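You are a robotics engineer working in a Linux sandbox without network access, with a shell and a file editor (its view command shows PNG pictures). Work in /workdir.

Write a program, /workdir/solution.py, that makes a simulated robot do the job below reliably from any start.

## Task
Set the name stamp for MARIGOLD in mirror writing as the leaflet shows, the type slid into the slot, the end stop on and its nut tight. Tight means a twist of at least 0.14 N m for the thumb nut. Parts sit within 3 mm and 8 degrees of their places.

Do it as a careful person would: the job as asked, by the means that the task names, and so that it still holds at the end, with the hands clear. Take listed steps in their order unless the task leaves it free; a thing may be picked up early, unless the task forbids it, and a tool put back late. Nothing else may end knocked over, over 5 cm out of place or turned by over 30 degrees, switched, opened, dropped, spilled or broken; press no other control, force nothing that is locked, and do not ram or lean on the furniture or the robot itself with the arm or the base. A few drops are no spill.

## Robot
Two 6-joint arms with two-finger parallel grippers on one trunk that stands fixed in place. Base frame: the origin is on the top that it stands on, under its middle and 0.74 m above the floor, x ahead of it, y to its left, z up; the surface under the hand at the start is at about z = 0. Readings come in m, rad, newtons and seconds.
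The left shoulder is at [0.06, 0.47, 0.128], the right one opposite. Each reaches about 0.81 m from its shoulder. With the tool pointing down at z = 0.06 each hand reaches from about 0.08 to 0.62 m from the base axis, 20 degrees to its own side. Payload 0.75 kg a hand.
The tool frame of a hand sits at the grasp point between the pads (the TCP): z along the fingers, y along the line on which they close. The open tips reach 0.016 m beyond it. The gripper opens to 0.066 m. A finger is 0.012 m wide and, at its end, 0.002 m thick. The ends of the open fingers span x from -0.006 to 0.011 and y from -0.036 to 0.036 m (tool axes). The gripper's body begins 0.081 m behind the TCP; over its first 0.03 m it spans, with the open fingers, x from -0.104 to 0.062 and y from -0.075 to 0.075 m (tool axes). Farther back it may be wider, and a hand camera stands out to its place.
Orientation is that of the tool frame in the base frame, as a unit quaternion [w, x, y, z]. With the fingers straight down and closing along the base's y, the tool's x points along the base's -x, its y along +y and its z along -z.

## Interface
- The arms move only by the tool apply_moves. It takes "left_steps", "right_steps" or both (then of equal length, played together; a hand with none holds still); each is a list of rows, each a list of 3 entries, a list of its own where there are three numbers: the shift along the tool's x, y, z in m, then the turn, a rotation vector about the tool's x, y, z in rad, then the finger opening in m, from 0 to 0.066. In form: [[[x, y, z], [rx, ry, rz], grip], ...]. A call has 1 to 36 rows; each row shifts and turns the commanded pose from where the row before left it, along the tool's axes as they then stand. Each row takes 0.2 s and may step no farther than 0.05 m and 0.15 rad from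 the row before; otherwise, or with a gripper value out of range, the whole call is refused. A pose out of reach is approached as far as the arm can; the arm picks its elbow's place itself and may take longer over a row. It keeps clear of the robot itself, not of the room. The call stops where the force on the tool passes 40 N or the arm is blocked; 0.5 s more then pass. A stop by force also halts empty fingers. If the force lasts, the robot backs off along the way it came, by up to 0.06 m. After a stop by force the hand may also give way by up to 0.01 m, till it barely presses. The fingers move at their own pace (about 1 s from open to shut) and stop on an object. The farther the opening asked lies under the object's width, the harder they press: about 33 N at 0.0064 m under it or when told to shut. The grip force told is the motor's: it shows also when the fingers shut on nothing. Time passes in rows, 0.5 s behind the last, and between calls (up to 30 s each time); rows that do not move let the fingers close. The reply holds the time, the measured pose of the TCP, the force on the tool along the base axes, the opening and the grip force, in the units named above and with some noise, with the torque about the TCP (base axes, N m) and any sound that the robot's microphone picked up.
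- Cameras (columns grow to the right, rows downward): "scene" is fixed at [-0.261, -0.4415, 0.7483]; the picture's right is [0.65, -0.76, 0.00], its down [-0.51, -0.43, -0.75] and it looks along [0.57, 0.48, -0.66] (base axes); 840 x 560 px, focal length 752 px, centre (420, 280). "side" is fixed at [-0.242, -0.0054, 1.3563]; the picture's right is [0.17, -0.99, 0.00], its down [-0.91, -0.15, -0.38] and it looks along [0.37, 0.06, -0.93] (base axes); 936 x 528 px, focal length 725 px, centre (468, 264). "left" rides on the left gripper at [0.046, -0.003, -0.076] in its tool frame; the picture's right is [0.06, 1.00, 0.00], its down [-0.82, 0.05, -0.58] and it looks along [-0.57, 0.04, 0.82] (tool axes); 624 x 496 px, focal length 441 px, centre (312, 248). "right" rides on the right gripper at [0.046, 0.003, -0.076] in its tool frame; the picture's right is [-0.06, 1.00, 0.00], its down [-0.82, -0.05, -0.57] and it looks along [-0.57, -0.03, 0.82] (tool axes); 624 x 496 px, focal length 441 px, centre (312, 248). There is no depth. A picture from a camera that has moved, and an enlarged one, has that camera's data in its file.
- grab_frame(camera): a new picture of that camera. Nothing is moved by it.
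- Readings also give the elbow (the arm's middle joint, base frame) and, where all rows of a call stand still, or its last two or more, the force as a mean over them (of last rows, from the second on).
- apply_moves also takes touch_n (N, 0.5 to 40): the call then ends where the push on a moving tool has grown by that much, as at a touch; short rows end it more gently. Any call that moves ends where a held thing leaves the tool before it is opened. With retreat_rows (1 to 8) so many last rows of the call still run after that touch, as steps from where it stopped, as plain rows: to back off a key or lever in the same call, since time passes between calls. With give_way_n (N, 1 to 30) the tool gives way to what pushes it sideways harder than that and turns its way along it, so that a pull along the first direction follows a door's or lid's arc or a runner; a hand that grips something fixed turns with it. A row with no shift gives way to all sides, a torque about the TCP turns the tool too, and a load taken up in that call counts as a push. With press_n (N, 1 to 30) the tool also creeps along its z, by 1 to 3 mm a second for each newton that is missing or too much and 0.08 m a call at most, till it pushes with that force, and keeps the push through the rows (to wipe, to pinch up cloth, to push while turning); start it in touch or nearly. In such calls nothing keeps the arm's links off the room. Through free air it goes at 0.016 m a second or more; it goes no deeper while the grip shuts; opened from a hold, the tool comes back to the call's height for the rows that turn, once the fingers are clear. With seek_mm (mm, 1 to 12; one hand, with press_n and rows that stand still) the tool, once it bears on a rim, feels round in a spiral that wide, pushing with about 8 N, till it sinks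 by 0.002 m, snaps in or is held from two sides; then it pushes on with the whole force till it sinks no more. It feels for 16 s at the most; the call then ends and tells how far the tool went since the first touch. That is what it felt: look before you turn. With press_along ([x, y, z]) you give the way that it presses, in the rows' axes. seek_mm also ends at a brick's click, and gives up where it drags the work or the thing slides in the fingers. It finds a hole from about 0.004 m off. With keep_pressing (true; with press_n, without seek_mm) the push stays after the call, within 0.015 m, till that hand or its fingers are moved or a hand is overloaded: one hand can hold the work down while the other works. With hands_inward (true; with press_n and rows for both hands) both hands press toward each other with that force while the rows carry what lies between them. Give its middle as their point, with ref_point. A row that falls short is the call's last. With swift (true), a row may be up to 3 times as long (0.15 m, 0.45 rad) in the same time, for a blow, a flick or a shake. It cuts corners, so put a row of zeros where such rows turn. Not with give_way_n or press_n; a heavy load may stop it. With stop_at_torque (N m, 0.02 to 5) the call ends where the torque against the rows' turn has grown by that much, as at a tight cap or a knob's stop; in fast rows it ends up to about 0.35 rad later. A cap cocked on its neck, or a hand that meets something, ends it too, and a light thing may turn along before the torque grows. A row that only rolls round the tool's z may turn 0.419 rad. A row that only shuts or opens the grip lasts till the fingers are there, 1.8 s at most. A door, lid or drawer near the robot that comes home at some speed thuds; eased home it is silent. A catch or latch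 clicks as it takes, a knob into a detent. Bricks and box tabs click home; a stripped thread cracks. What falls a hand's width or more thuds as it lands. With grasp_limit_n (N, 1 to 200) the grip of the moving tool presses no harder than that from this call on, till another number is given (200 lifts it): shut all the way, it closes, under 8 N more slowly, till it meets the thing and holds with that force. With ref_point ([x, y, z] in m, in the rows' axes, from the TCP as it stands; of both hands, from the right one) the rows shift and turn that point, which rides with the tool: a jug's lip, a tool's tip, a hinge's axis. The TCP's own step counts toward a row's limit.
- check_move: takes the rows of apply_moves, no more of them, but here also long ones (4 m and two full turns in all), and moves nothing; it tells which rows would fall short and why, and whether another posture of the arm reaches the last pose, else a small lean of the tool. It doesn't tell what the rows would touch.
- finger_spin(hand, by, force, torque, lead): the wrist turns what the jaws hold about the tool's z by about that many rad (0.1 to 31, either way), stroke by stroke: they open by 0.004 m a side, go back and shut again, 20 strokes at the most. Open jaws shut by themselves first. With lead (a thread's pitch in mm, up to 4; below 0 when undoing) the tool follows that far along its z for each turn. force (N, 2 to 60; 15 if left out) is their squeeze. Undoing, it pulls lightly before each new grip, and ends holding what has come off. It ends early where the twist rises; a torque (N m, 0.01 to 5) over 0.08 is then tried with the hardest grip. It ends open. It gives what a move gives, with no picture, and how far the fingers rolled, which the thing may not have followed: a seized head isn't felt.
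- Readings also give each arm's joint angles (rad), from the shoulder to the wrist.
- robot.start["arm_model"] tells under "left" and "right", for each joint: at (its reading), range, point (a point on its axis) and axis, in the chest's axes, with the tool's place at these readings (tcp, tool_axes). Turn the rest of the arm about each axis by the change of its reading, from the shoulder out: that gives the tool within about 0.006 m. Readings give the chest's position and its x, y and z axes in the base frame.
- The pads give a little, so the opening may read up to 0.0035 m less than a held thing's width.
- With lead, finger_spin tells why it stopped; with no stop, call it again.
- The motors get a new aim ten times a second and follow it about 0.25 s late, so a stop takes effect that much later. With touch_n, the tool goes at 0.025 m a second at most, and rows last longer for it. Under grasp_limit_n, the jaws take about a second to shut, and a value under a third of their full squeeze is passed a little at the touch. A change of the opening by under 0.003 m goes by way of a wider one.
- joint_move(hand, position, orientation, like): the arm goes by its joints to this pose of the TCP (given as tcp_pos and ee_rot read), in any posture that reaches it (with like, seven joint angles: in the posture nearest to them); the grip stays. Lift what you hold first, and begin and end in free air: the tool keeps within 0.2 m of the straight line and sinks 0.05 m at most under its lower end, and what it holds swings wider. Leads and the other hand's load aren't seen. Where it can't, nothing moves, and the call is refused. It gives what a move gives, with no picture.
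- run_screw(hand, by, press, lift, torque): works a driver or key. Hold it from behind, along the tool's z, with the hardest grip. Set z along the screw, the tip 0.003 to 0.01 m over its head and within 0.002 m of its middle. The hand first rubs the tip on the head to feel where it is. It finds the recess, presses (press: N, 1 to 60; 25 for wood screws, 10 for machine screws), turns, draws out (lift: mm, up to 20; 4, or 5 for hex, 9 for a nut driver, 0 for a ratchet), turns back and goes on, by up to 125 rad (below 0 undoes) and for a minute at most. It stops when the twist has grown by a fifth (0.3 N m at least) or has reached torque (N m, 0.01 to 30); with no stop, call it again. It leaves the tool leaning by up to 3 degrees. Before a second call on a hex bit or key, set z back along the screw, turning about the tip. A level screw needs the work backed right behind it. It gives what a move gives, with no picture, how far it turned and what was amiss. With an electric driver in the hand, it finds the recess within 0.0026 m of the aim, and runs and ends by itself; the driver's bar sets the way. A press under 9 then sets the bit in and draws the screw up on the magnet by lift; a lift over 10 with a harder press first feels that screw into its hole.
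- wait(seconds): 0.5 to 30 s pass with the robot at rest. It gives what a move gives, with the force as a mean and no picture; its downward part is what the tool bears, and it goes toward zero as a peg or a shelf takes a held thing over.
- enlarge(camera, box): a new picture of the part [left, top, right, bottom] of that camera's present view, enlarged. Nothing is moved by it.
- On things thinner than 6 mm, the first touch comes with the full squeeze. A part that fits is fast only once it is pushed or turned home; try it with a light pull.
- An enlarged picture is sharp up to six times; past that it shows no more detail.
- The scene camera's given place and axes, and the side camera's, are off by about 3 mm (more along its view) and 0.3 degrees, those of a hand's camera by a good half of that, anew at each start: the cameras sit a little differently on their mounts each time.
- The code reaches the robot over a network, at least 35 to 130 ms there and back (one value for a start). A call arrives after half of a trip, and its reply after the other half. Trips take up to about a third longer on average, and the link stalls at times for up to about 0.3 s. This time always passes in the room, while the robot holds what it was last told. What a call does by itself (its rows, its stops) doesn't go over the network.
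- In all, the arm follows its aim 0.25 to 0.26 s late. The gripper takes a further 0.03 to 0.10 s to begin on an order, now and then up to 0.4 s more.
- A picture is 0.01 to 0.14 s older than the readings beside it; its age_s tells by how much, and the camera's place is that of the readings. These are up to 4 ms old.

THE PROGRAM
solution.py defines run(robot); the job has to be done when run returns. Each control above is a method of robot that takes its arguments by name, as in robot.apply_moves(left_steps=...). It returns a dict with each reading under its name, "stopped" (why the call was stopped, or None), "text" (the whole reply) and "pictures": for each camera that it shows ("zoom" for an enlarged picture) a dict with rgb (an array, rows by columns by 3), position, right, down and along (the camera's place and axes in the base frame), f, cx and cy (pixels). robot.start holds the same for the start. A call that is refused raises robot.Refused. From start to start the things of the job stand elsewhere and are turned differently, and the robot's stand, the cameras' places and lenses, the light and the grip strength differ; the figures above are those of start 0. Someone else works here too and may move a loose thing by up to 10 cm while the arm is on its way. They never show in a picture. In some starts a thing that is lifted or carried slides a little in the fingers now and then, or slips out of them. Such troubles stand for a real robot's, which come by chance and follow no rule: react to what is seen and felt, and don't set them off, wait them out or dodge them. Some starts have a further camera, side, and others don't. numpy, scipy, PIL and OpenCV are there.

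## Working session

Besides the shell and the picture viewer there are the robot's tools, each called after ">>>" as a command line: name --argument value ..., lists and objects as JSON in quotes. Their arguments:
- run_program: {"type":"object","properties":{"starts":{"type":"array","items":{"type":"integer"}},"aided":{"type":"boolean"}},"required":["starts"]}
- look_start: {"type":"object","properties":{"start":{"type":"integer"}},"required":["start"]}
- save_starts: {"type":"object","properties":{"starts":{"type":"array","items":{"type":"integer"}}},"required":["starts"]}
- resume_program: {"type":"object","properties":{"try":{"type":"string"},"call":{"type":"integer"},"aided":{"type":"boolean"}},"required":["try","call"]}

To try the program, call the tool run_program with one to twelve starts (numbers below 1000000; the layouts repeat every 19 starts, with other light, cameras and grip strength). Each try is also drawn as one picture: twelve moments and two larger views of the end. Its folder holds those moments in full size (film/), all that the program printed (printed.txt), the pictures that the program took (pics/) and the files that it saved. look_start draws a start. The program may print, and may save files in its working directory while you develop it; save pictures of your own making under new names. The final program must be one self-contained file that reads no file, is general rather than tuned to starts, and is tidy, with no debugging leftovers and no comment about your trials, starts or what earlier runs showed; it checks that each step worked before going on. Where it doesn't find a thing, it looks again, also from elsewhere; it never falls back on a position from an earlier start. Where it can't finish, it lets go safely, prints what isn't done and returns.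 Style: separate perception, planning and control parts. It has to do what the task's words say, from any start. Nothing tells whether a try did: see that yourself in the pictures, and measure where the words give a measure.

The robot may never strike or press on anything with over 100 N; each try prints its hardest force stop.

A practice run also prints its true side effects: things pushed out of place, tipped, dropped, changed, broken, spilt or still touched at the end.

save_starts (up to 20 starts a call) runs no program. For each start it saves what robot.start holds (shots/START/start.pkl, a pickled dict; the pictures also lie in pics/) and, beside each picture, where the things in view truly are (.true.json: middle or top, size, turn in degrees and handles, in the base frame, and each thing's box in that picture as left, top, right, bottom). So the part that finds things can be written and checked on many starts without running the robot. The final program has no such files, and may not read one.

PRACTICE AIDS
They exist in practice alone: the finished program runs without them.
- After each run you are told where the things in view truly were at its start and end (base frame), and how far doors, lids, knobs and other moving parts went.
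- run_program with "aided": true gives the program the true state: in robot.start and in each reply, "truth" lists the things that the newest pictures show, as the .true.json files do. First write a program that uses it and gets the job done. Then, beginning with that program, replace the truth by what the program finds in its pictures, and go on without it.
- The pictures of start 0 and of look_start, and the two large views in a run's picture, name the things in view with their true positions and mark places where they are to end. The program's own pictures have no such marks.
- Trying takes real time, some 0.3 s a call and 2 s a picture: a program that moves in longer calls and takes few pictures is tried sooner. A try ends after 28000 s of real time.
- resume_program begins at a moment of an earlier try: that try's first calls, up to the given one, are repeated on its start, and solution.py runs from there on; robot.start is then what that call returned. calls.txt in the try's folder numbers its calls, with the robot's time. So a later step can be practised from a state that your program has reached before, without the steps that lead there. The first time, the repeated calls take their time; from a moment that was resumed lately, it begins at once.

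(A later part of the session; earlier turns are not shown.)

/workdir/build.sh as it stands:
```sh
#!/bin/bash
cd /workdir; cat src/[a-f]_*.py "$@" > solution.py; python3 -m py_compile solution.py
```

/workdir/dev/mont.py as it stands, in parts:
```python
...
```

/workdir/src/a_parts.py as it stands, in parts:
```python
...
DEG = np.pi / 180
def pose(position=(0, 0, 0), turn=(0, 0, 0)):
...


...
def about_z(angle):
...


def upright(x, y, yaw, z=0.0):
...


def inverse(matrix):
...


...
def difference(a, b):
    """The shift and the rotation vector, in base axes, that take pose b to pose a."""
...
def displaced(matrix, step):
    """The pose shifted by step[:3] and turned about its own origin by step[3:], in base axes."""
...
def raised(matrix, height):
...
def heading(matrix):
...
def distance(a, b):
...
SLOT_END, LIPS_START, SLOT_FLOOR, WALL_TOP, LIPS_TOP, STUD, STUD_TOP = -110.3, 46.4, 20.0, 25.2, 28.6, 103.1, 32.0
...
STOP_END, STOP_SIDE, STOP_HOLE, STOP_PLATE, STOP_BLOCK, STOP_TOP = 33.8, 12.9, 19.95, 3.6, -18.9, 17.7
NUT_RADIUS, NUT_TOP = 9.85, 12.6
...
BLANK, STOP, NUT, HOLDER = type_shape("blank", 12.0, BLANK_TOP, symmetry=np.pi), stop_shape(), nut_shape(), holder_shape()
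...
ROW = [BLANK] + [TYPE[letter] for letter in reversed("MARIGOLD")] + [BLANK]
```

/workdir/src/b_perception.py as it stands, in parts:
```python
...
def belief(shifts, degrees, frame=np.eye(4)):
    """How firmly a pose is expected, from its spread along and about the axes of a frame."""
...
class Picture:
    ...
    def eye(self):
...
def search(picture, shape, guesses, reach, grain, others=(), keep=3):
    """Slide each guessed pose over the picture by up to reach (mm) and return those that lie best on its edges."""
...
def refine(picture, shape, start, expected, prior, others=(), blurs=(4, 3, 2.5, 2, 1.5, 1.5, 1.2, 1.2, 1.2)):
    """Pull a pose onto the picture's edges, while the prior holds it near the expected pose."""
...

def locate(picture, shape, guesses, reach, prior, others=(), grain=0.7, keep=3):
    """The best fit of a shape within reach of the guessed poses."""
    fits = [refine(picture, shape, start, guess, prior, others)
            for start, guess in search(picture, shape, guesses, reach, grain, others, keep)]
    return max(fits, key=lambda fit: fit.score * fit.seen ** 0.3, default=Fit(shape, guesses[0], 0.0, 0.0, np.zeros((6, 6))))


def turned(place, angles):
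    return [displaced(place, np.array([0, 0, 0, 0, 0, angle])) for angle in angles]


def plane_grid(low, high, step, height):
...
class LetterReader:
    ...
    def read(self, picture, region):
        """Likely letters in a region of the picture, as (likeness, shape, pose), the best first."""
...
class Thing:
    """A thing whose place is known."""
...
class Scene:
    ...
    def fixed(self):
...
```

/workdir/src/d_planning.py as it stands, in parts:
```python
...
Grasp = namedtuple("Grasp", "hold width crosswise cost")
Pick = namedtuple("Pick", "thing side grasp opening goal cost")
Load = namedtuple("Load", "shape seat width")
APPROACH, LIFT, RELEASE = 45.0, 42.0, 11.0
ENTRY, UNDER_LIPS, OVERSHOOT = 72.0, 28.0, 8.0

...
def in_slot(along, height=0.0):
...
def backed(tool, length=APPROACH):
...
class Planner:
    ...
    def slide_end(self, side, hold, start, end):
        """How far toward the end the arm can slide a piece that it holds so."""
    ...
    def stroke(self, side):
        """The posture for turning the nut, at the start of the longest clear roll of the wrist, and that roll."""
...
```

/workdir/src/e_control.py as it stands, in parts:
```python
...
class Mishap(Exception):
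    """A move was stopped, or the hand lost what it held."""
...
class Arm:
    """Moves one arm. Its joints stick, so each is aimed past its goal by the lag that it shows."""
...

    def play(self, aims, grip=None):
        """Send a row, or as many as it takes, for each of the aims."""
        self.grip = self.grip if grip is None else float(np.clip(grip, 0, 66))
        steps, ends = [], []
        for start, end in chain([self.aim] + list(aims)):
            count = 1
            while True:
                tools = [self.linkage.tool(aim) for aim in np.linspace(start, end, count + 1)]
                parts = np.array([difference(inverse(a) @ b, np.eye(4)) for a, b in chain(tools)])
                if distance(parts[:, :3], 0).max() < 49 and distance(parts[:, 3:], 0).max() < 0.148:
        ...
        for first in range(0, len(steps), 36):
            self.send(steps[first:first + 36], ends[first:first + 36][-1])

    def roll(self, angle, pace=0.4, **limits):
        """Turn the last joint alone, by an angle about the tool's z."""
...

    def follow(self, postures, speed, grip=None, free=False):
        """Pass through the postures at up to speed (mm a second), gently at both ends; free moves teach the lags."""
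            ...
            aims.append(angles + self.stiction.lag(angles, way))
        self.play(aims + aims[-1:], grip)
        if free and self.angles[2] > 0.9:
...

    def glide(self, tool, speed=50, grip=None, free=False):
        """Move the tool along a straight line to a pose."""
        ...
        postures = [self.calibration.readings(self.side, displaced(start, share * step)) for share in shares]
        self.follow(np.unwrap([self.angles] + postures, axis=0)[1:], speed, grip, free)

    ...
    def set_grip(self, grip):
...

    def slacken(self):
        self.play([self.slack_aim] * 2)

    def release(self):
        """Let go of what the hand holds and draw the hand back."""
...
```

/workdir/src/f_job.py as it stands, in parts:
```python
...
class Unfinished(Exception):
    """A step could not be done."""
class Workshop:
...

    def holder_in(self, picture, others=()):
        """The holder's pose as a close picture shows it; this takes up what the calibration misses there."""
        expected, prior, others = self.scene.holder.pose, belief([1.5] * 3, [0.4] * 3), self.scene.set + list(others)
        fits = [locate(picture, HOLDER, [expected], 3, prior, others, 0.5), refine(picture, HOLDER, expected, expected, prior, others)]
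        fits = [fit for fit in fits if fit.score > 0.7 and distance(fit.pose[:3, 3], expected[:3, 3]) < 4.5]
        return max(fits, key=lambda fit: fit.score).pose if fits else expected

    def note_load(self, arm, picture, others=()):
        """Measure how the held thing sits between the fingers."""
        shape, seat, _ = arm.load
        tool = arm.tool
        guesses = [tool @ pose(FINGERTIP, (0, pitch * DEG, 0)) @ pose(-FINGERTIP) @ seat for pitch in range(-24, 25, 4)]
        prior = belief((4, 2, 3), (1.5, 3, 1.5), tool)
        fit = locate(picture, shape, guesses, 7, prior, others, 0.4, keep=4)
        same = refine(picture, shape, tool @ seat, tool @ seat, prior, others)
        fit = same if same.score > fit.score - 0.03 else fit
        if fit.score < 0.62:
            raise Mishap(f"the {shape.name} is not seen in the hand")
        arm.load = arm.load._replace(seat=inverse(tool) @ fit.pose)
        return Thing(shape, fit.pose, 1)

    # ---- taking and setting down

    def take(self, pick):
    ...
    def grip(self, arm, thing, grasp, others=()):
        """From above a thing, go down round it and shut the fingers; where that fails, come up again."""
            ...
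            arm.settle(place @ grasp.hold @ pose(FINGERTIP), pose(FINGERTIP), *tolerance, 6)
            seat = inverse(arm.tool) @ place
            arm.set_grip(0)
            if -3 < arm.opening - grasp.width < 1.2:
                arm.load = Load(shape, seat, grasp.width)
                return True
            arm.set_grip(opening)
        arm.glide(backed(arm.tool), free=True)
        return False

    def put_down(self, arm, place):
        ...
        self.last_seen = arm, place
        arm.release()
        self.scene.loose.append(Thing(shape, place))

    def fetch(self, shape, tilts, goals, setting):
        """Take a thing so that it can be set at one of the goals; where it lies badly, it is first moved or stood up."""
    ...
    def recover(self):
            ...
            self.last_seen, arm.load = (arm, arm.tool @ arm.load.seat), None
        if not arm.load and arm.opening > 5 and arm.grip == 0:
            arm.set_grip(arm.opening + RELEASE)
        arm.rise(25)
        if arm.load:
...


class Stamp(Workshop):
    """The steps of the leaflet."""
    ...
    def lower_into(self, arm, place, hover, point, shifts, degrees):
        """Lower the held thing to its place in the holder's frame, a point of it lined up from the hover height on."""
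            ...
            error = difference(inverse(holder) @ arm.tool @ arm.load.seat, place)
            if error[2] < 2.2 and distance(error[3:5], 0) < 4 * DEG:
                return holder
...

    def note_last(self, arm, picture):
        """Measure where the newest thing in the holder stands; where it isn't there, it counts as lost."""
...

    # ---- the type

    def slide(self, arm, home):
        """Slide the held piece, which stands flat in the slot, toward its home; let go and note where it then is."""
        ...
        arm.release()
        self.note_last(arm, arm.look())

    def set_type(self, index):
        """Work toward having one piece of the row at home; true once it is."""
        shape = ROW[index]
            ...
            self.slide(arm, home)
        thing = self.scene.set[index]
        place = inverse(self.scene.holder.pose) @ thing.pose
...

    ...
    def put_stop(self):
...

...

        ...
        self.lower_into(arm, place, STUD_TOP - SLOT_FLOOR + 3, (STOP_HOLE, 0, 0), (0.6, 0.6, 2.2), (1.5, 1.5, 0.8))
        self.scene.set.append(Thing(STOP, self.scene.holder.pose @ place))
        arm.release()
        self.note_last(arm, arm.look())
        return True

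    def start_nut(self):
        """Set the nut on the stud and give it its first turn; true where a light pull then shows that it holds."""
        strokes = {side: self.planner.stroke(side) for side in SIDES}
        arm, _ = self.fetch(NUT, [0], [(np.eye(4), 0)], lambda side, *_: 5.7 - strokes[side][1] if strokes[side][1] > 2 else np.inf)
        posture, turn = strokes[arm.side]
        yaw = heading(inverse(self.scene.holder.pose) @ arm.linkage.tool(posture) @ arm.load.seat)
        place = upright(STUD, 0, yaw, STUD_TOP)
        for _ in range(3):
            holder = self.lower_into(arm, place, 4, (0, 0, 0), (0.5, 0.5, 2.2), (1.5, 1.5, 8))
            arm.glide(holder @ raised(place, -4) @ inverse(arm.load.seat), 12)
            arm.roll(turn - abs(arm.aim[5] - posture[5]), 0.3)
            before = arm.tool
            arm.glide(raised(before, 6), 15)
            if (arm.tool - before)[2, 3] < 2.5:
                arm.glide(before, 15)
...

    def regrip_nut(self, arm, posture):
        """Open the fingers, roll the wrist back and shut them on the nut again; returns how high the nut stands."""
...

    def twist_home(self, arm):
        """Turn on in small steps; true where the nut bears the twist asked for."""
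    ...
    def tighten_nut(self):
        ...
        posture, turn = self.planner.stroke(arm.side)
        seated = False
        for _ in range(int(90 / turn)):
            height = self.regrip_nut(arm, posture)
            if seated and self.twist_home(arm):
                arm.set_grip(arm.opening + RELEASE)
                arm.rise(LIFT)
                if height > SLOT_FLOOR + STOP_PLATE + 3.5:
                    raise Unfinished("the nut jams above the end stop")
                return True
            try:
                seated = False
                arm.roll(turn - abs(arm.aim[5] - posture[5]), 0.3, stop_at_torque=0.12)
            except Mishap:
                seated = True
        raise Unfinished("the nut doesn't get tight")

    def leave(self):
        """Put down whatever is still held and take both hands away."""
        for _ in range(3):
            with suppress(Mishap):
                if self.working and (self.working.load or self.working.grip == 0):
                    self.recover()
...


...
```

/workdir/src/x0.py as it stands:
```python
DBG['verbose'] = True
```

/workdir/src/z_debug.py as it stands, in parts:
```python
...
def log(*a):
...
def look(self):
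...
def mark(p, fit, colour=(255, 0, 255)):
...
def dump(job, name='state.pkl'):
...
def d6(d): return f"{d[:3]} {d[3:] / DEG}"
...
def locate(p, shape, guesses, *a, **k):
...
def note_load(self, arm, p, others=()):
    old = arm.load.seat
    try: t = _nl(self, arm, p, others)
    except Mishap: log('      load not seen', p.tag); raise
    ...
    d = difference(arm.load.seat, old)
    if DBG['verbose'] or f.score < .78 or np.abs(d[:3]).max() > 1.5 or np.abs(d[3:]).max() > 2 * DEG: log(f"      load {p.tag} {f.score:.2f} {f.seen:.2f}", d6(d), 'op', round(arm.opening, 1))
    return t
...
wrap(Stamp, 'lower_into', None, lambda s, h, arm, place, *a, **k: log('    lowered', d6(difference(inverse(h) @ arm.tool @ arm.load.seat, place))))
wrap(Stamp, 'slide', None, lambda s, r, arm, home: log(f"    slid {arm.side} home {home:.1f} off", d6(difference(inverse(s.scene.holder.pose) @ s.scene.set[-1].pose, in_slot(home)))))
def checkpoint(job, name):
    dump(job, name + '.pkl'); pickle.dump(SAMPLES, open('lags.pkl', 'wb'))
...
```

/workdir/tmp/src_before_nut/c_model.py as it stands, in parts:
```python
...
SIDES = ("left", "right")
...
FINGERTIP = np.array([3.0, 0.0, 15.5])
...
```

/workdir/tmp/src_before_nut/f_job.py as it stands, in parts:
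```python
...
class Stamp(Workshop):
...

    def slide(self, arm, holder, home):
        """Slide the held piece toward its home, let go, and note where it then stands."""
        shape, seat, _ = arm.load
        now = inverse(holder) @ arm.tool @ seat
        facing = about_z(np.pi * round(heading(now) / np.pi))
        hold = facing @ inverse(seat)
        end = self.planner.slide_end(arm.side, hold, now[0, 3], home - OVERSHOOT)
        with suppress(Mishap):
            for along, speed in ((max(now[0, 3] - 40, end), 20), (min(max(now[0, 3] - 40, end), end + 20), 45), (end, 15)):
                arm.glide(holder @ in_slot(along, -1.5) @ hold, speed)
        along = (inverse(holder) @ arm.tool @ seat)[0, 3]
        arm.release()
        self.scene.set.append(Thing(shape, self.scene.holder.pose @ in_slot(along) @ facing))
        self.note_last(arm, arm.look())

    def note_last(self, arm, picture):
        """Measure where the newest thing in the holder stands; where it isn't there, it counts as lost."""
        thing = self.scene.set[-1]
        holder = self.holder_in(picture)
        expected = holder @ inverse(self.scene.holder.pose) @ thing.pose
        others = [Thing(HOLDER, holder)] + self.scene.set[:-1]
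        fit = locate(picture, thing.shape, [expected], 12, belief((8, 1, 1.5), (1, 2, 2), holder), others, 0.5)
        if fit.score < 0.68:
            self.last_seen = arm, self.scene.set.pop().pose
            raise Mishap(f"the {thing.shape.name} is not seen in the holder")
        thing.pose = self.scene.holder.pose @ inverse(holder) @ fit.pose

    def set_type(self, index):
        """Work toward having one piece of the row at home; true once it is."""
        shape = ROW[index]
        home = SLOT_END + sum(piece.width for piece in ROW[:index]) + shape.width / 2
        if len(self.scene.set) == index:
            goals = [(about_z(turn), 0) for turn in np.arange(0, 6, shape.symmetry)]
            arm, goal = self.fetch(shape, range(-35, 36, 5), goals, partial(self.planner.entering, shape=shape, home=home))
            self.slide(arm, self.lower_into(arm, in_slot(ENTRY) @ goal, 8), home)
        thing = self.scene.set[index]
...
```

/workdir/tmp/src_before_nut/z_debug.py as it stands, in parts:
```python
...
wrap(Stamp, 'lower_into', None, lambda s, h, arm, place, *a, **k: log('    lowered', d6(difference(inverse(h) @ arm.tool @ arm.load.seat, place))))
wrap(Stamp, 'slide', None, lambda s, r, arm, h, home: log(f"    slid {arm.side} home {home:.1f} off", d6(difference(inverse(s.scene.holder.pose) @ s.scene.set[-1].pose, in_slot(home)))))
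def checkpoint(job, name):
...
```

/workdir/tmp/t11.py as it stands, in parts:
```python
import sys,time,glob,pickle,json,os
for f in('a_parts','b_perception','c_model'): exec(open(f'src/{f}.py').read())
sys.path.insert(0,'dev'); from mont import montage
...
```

View /workdir/tmp/a.png

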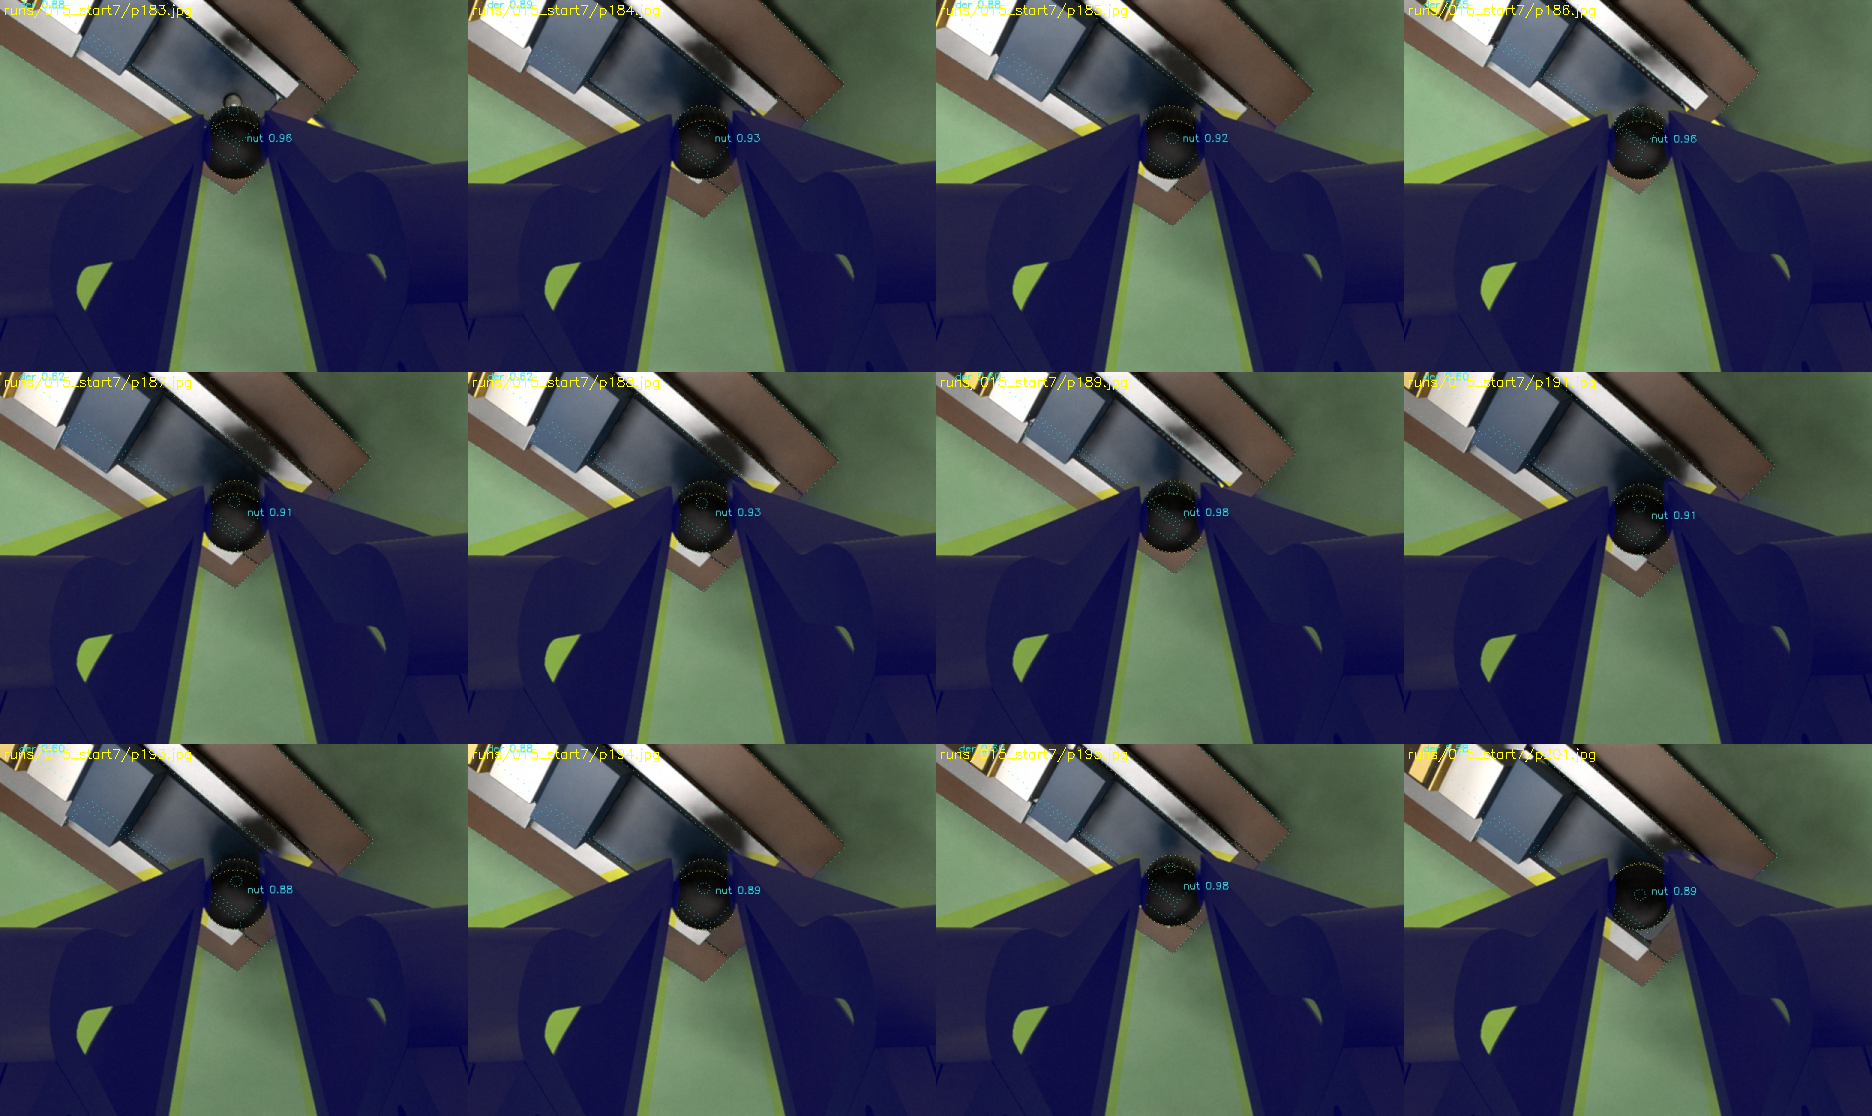

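```bash
cd /workdir && cat > tmp/ed.py <<'EOF'
A,B,C,D,E,F,Z=['/workdir/src/%s.py'%n for n in ('a_parts','b_perception','c_model','d_planning','e_control','f_job','z_debug')]
def sub(path, old, new):
    s=open(path).read(); assert s.count(old)==1, (path, s.count(old), old); open(path,'w').write(s.replace(old,new))
def between(path, start, end, new):
    s=open(path).read(); assert s.count(start)==1,(start,s.count(start)); a=s.index(start); b=s.index(end,a+1) if end else len(s); open(path,'w').write(s[:a]+new+s[b:])
EOF
python3 - <<'EOF'
import sys; sys.path.insert(0,'/workdir/tmp')
from ed import *
between(B,'def locate(picture','def turned(','''def locate(picture, shape, guesses, reach, prior, others=(), grain=0.7, keep=3):
    """The best fit of a shape within reach of the guessed poses."""
    starts = [(guesses[0], guesses[0])] + search(picture, shape, guesses, reach, grain, others, keep)
    return best_fit(refine(picture, shape, start, guess, prior, others) for start, guess in starts)


def best_fit(fits):
    return max(fits, key=lambda fit: fit.score * fit.seen ** 0.3)


''')
sub(D,'Load = namedtuple("Load", "shape seat width")','Load = namedtuple("Load", "shape width anchor seat")')
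sub(D,'72.0, 28.0, 8.0','72.0, 28.0, 6.0')
sub(E,'def play(self, aims, grip=None):','def play(self, aims, grip=None, **limits):')
sub(E,'ends[first:first + 36][-1])','ends[first:first + 36][-1], **limits)')
sub(E,'def follow(self, postures, speed, grip=None, free=False):','def follow(self, postures, speed, grip=None, free=False, **limits):')
sub(E,'self.play(aims + aims[-1:], grip)','self.play(aims + aims[-1:], grip, **limits)')
sub(E,'def glide(self, tool, speed=50, grip=None, free=False):','def glide(self, tool, speed=50, **manner):')
sub(E,'[1:], speed, grip, free)','[1:], speed, **manner)')
between(F,'    def holder_in(self','    # ---- taking and','''    def holder_in(self, picture, others=()):
        """The holder's pose as a close picture shows it; this takes up what the calibration misses there."""
        expected = self.scene.holder.pose
        fit = locate(picture, HOLDER, [expected], 3, belief([1.5] * 3, [0.4] * 3), self.scene.set + list(others), 0.5)
        return fit.pose if fit.score > 0.7 and distance(fit.pose[:3, 3], expected[:3, 3]) < 4.5 else expected

    def note_load(self, arm, picture, others=()):
        """Measure how the held thing sits in the hand: as it was gripped or sunk a little, unless it is clearly elsewhere."""
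        load, tool = arm.load, arm.tool
        gripped = tool @ load.anchor
        sinking = belief((0.1, 2, 2), (1.5, 0.25, 1.5), about_z(heading(tool @ about_z(np.pi / 2)) - np.pi / 2))
        starts = [tool @ load.seat] + [raised(tool @ pose((0, side, 0)) @ load.anchor, -depth) for side in (-1, 1) for depth in (0, 3, 6)]
        fit = best_fit(refine(picture, load.shape, start, gripped, sinking, others) for start in starts)
        guesses = [tool @ pose(FINGERTIP, (0, pitch * DEG, 0)) @ pose(-FINGERTIP) @ load.seat for pitch in range(-32, 33, 4)]
        loose = locate(picture, load.shape, guesses, 7, belief((4, 2, 3), (1.5, 3, 1.5), tool), others, 0.4, keep=4)
        if fit.score < 0.75 and best_fit([fit._replace(score=fit.score + 0.1), loose]) is loose:
            fit, load = loose, load._replace(anchor=inverse(tool) @ loose.pose)
        if fit.score < 0.55:
            raise Mishap(f"the {load.shape.name} is not seen in the hand")
        arm.load = load._replace(seat=inverse(tool) @ fit.pose)
        return Thing(load.shape, fit.pose, 1)

''')
sub(F,'''            seat = inverse(arm.tool) @ place
            arm.set_grip(0)
            if -3 < arm.opening - grasp.width < 1.2:
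                arm.load = Load(shape, seat, grasp.width)
                return True
            arm.set_grip(opening)
''','''            if arm.shut_on(shape, place, grasp):
                return True
''')
sub(E,'''    def slacken(self):''','''    def shut_on(self, shape, place, grasp):
        """Shut the fingers on a thing, which centres it between them; where its width isn't felt, they open again."""
        planned, opening = inverse(grasp.hold), self.grip
        seat = displaced(planned, difference(inverse(self.tool) @ place, planned) * (1, 0, 1, 0, 1, 0))
        self.set_grip(0)
        if -3 < self.opening - grasp.width < 1.2:
            self.load = Load(shape, grasp.width, seat, seat)
        else:
            self.set_grip(opening)
        return self.load is not None

    def slacken(self):''')
between(E,'    def release(self):',None,'''    def let_go(self):
        self.load = None
        self.slacken()
        self.set_grip(self.opening + RELEASE)

    def withdraw(self):
        self.glide(backed(self.tool), free=True)
''')
sub(F,'''        arm.glide(backed(arm.tool), free=True)
        return False''','''        arm.withdraw()
        return False''')
sub(F,'''        arm.release()
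        self.scene.loose.append(Thing(shape, place))''','''        arm.let_go()
        arm.withdraw()
        self.scene.loose.append(Thing(shape, place))''')
sub(F,'''        if not arm.load and arm.opening > 5 and arm.grip == 0:
            arm.set_grip(arm.opening + RELEASE)
''','''        if not arm.load and arm.grip == 0:
            arm.let_go()
''')
sub(F,'if error[2] < 2.2 and distance','if error[2] < 2.8 and distance')
between(F,'    def note_last(self','    # ---- the type','''    def note_last(self, arm, nearest):
        """Measure where along the slot the newest thing in the holder stands; if it doesn't stand there, it is lost."""
        picture, thing = arm.look(), self.scene.set[-1]
        holder = self.holder_in(picture)
        place = inverse(self.scene.holder.pose) @ thing.pose
        facing = about_z(np.pi * round(heading(place) / np.pi))
        starts = [holder @ in_slot(along) @ facing for along in np.arange(max(nearest, place[0, 3] - 8), max(nearest, place[0, 3]) + 9, 1.5)]
        others = [Thing(HOLDER, holder)] + self.scene.set[:-1]
        fit = best_fit(refine(picture, thing.shape, start, start, belief((2, 1, 1), (1, 1, 2), holder), others) for start in starts)
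        place = inverse(holder) @ fit.pose
        if fit.score < 0.68 or place[2, 3] > SLOT_FLOOR + 3:
            self.last_seen = arm, self.scene.set.pop().pose
            raise Mishap(f"the {thing.shape.name} is not seen standing in the holder")
        thing.pose = self.scene.holder.pose @ place
        return holder, place

    def leave_in_holder(self, arm):
        self.scene.set.append(Thing(arm.load.shape, arm.tool @ arm.load.seat))
        arm.let_go()

''')
between(F,'    def slide(self','        thing = self.scene.set[index]','''    def slide(self, arm, holder, home):
        """Slide the held piece, which stands flat in the slot, toward its home; let go and note where it then is."""
        self.scene.set.pop()
        now = inverse(holder) @ arm.tool @ arm.load.seat
        hold = about_z(np.pi * round(heading(now) / np.pi)) @ inverse(arm.load.seat)
        end = self.planner.slide_end(arm.side, hold, now[0, 3], home - OVERSHOOT)
        inside = max(now[0, 3] - 40, end)
        with suppress(Mishap):
            for along, speed in ((inside, 20), (min(inside, end + 20), 45)):
                arm.glide(holder @ in_slot(along, -1) @ hold, speed)
            arm.glide(holder @ in_slot(end, -1) @ hold, 15, touch_n=24)
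        self.leave_in_holder(arm)
        arm.withdraw()
        self.note_last(arm, home - 1)

    def enter(self, shape, home):
        """Stand a piece in the open end of the slot, grip it anew so that it stays flat, and slide it in."""
        goals = [(about_z(turn), 0) for turn in np.arange(0, 6, shape.symmetry)]
        arm, goal = self.fetch(shape, range(-35, 36, 5), goals, partial(self.planner.entering, shape=shape, home=home))
        self.lower_into(arm, in_slot(ENTRY) @ goal, 8.5, (0, 0, 0), (3, 0.8, 2.5), (1.5, 2, 1.5))
        grasp = Grasp(inverse(arm.load.seat), arm.load.width, False, 0)
        self.leave_in_holder(arm)
        holder, place = self.note_last(arm, LIPS_START)
        if arm.shut_on(shape, holder @ upright(*place[:2, 3], heading(place), SLOT_FLOOR), grasp):
            self.slide(arm, holder, home)
        else:
            arm.withdraw()

    def set_type(self, index):
        """Work toward having one piece of the row at home; true once it is."""
        shape = ROW[index]
        home = SLOT_END + sum(piece.width for piece in ROW[:index]) + shape.width / 2
        if len(self.scene.set) == index:
            self.enter(shape, home)
''')
sub(F,'''        self.note_last(arm, arm.look())
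        if self.grip(arm, thing, pick.grasp, self.scene.fixed[:-1]):
            self.scene.set.pop()
            self.slide(arm, home)''','''        holder, _ = self.note_last(arm, home - 1)
        if self.grip(arm, thing, pick.grasp, self.scene.fixed[:-1]):
            self.slide(arm, holder, home)''')
sub(F,'''        self.scene.set.append(Thing(STOP, self.scene.holder.pose @ place))
        arm.release()
        self.note_last(arm, arm.look())
''','''        self.leave_in_holder(arm)
        arm.withdraw()
        self.note_last(arm, place[0, 3] - 2)
''')
between(F,'    def start_nut(self','    def regrip_nut','''    def start_nut(self):
        """Set the nut on the stud and give it its first turn, pressing lightly."""
        strokes = {side: self.planner.stroke(side) for side in SIDES}
        arm, _ = self.fetch(NUT, [0], [(np.eye(4), 0)], lambda side, *_: 5.7 - strokes[side][1] if strokes[side][1] > 2 else np.inf)
        posture, turn = strokes[arm.side]
        yaw = heading(inverse(self.scene.holder.pose) @ arm.linkage.tool(posture) @ arm.load.seat)
        place = upright(STUD, 0, yaw, STUD_TOP)
        holder = self.lower_into(arm, place, 4, (0, 0, 0), (0.5, 0.5, 2.2), (1.5, 1.5, 8))
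        arm.glide(holder @ raised(place, -3.5) @ inverse(arm.load.seat), 12)
        arm.roll(turn - abs(arm.aim[5] - posture[5]), 0.3)
        self.scene.set.append(Thing(NUT, self.scene.holder.pose @ place))
        arm.load = None

''')
between(F,'        seated = False\n        for _ in range(int(90','    def leave(self','''        seated = False
        for rolled in np.arange(turn, 100, turn):
            height = self.regrip_nut(arm, posture)
            if rolled > 38 and height > STUD_TOP - 2.5:
                seat = inverse(arm.tool) @ self.scene.set.pop().pose
                arm.load = Load(NUT, 2 * NUT_RADIUS, seat, seat)
                raise Mishap("the nut doesn't take the thread")
            if seated and self.twist_home(arm):
                arm.set_grip(arm.opening + RELEASE)
                arm.withdraw()
                if height > SLOT_FLOOR + STOP_PLATE + 3.5:
                    raise Unfinished("the nut jams above the end stop")
                return True
            try:
                seated = False
                arm.roll(turn - abs(arm.aim[5] - posture[5]), 0.3, stop_at_torque=0.12)
            except Mishap:
                seated = True
        raise Unfinished("the nut doesn't get tight")

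''')
sub(Z,"lambda s, r, arm, home: log(","lambda s, r, arm, h, home: log(")
sub(Z,"    old = arm.load.seat\n","    old = arm.load.seat; anchor = arm.load.anchor\n    pickle.dump(dict(shape=arm.load.shape.name, seat=old, anchor=anchor, others=[(o.shape.name, o.pose) for o in others]), open(p.tag + '.load', 'wb'))\n")
sub(Z,"'op', round(arm.opening, 1))","'op', round(arm.opening, 1), 'REANCHORED' * (anchor is not arm.load.anchor))")
sub(Z,"def checkpoint(","""_note_last = Stamp.note_last
def note_last(self, arm, nearest):
    global best_fit
    kept, got, lk = best_fit, [], Arm.look
    def spy(fits): got.append(kept(fits)); return got[-1]
    def look2(a): got.append(lk(a)); return got[-1]
    best_fit, Arm.look = spy, look2; before = self.scene.set[-1].pose
    try: return _note_last(self, arm, nearest)
    finally:
        best_fit, Arm.look = kept, lk; mark(got[0], got[-1]); f = got[-1]
        log(f"      note_last {got[0].tag} {f.shape.name} {f.score:.2f} {f.seen:.2f}", d6(difference(f.pose, before)))
Stamp.note_last = note_last
def checkpoint(""")
EOF
./build.sh src/z_debug.py src/x0.py; python3 dev/mont.py tmp/a.png 3 624 runs/015_start0/p{131,132,133,139,140}.jpg runs/009_start0/p086.jpg
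```

```text
(no output)
```

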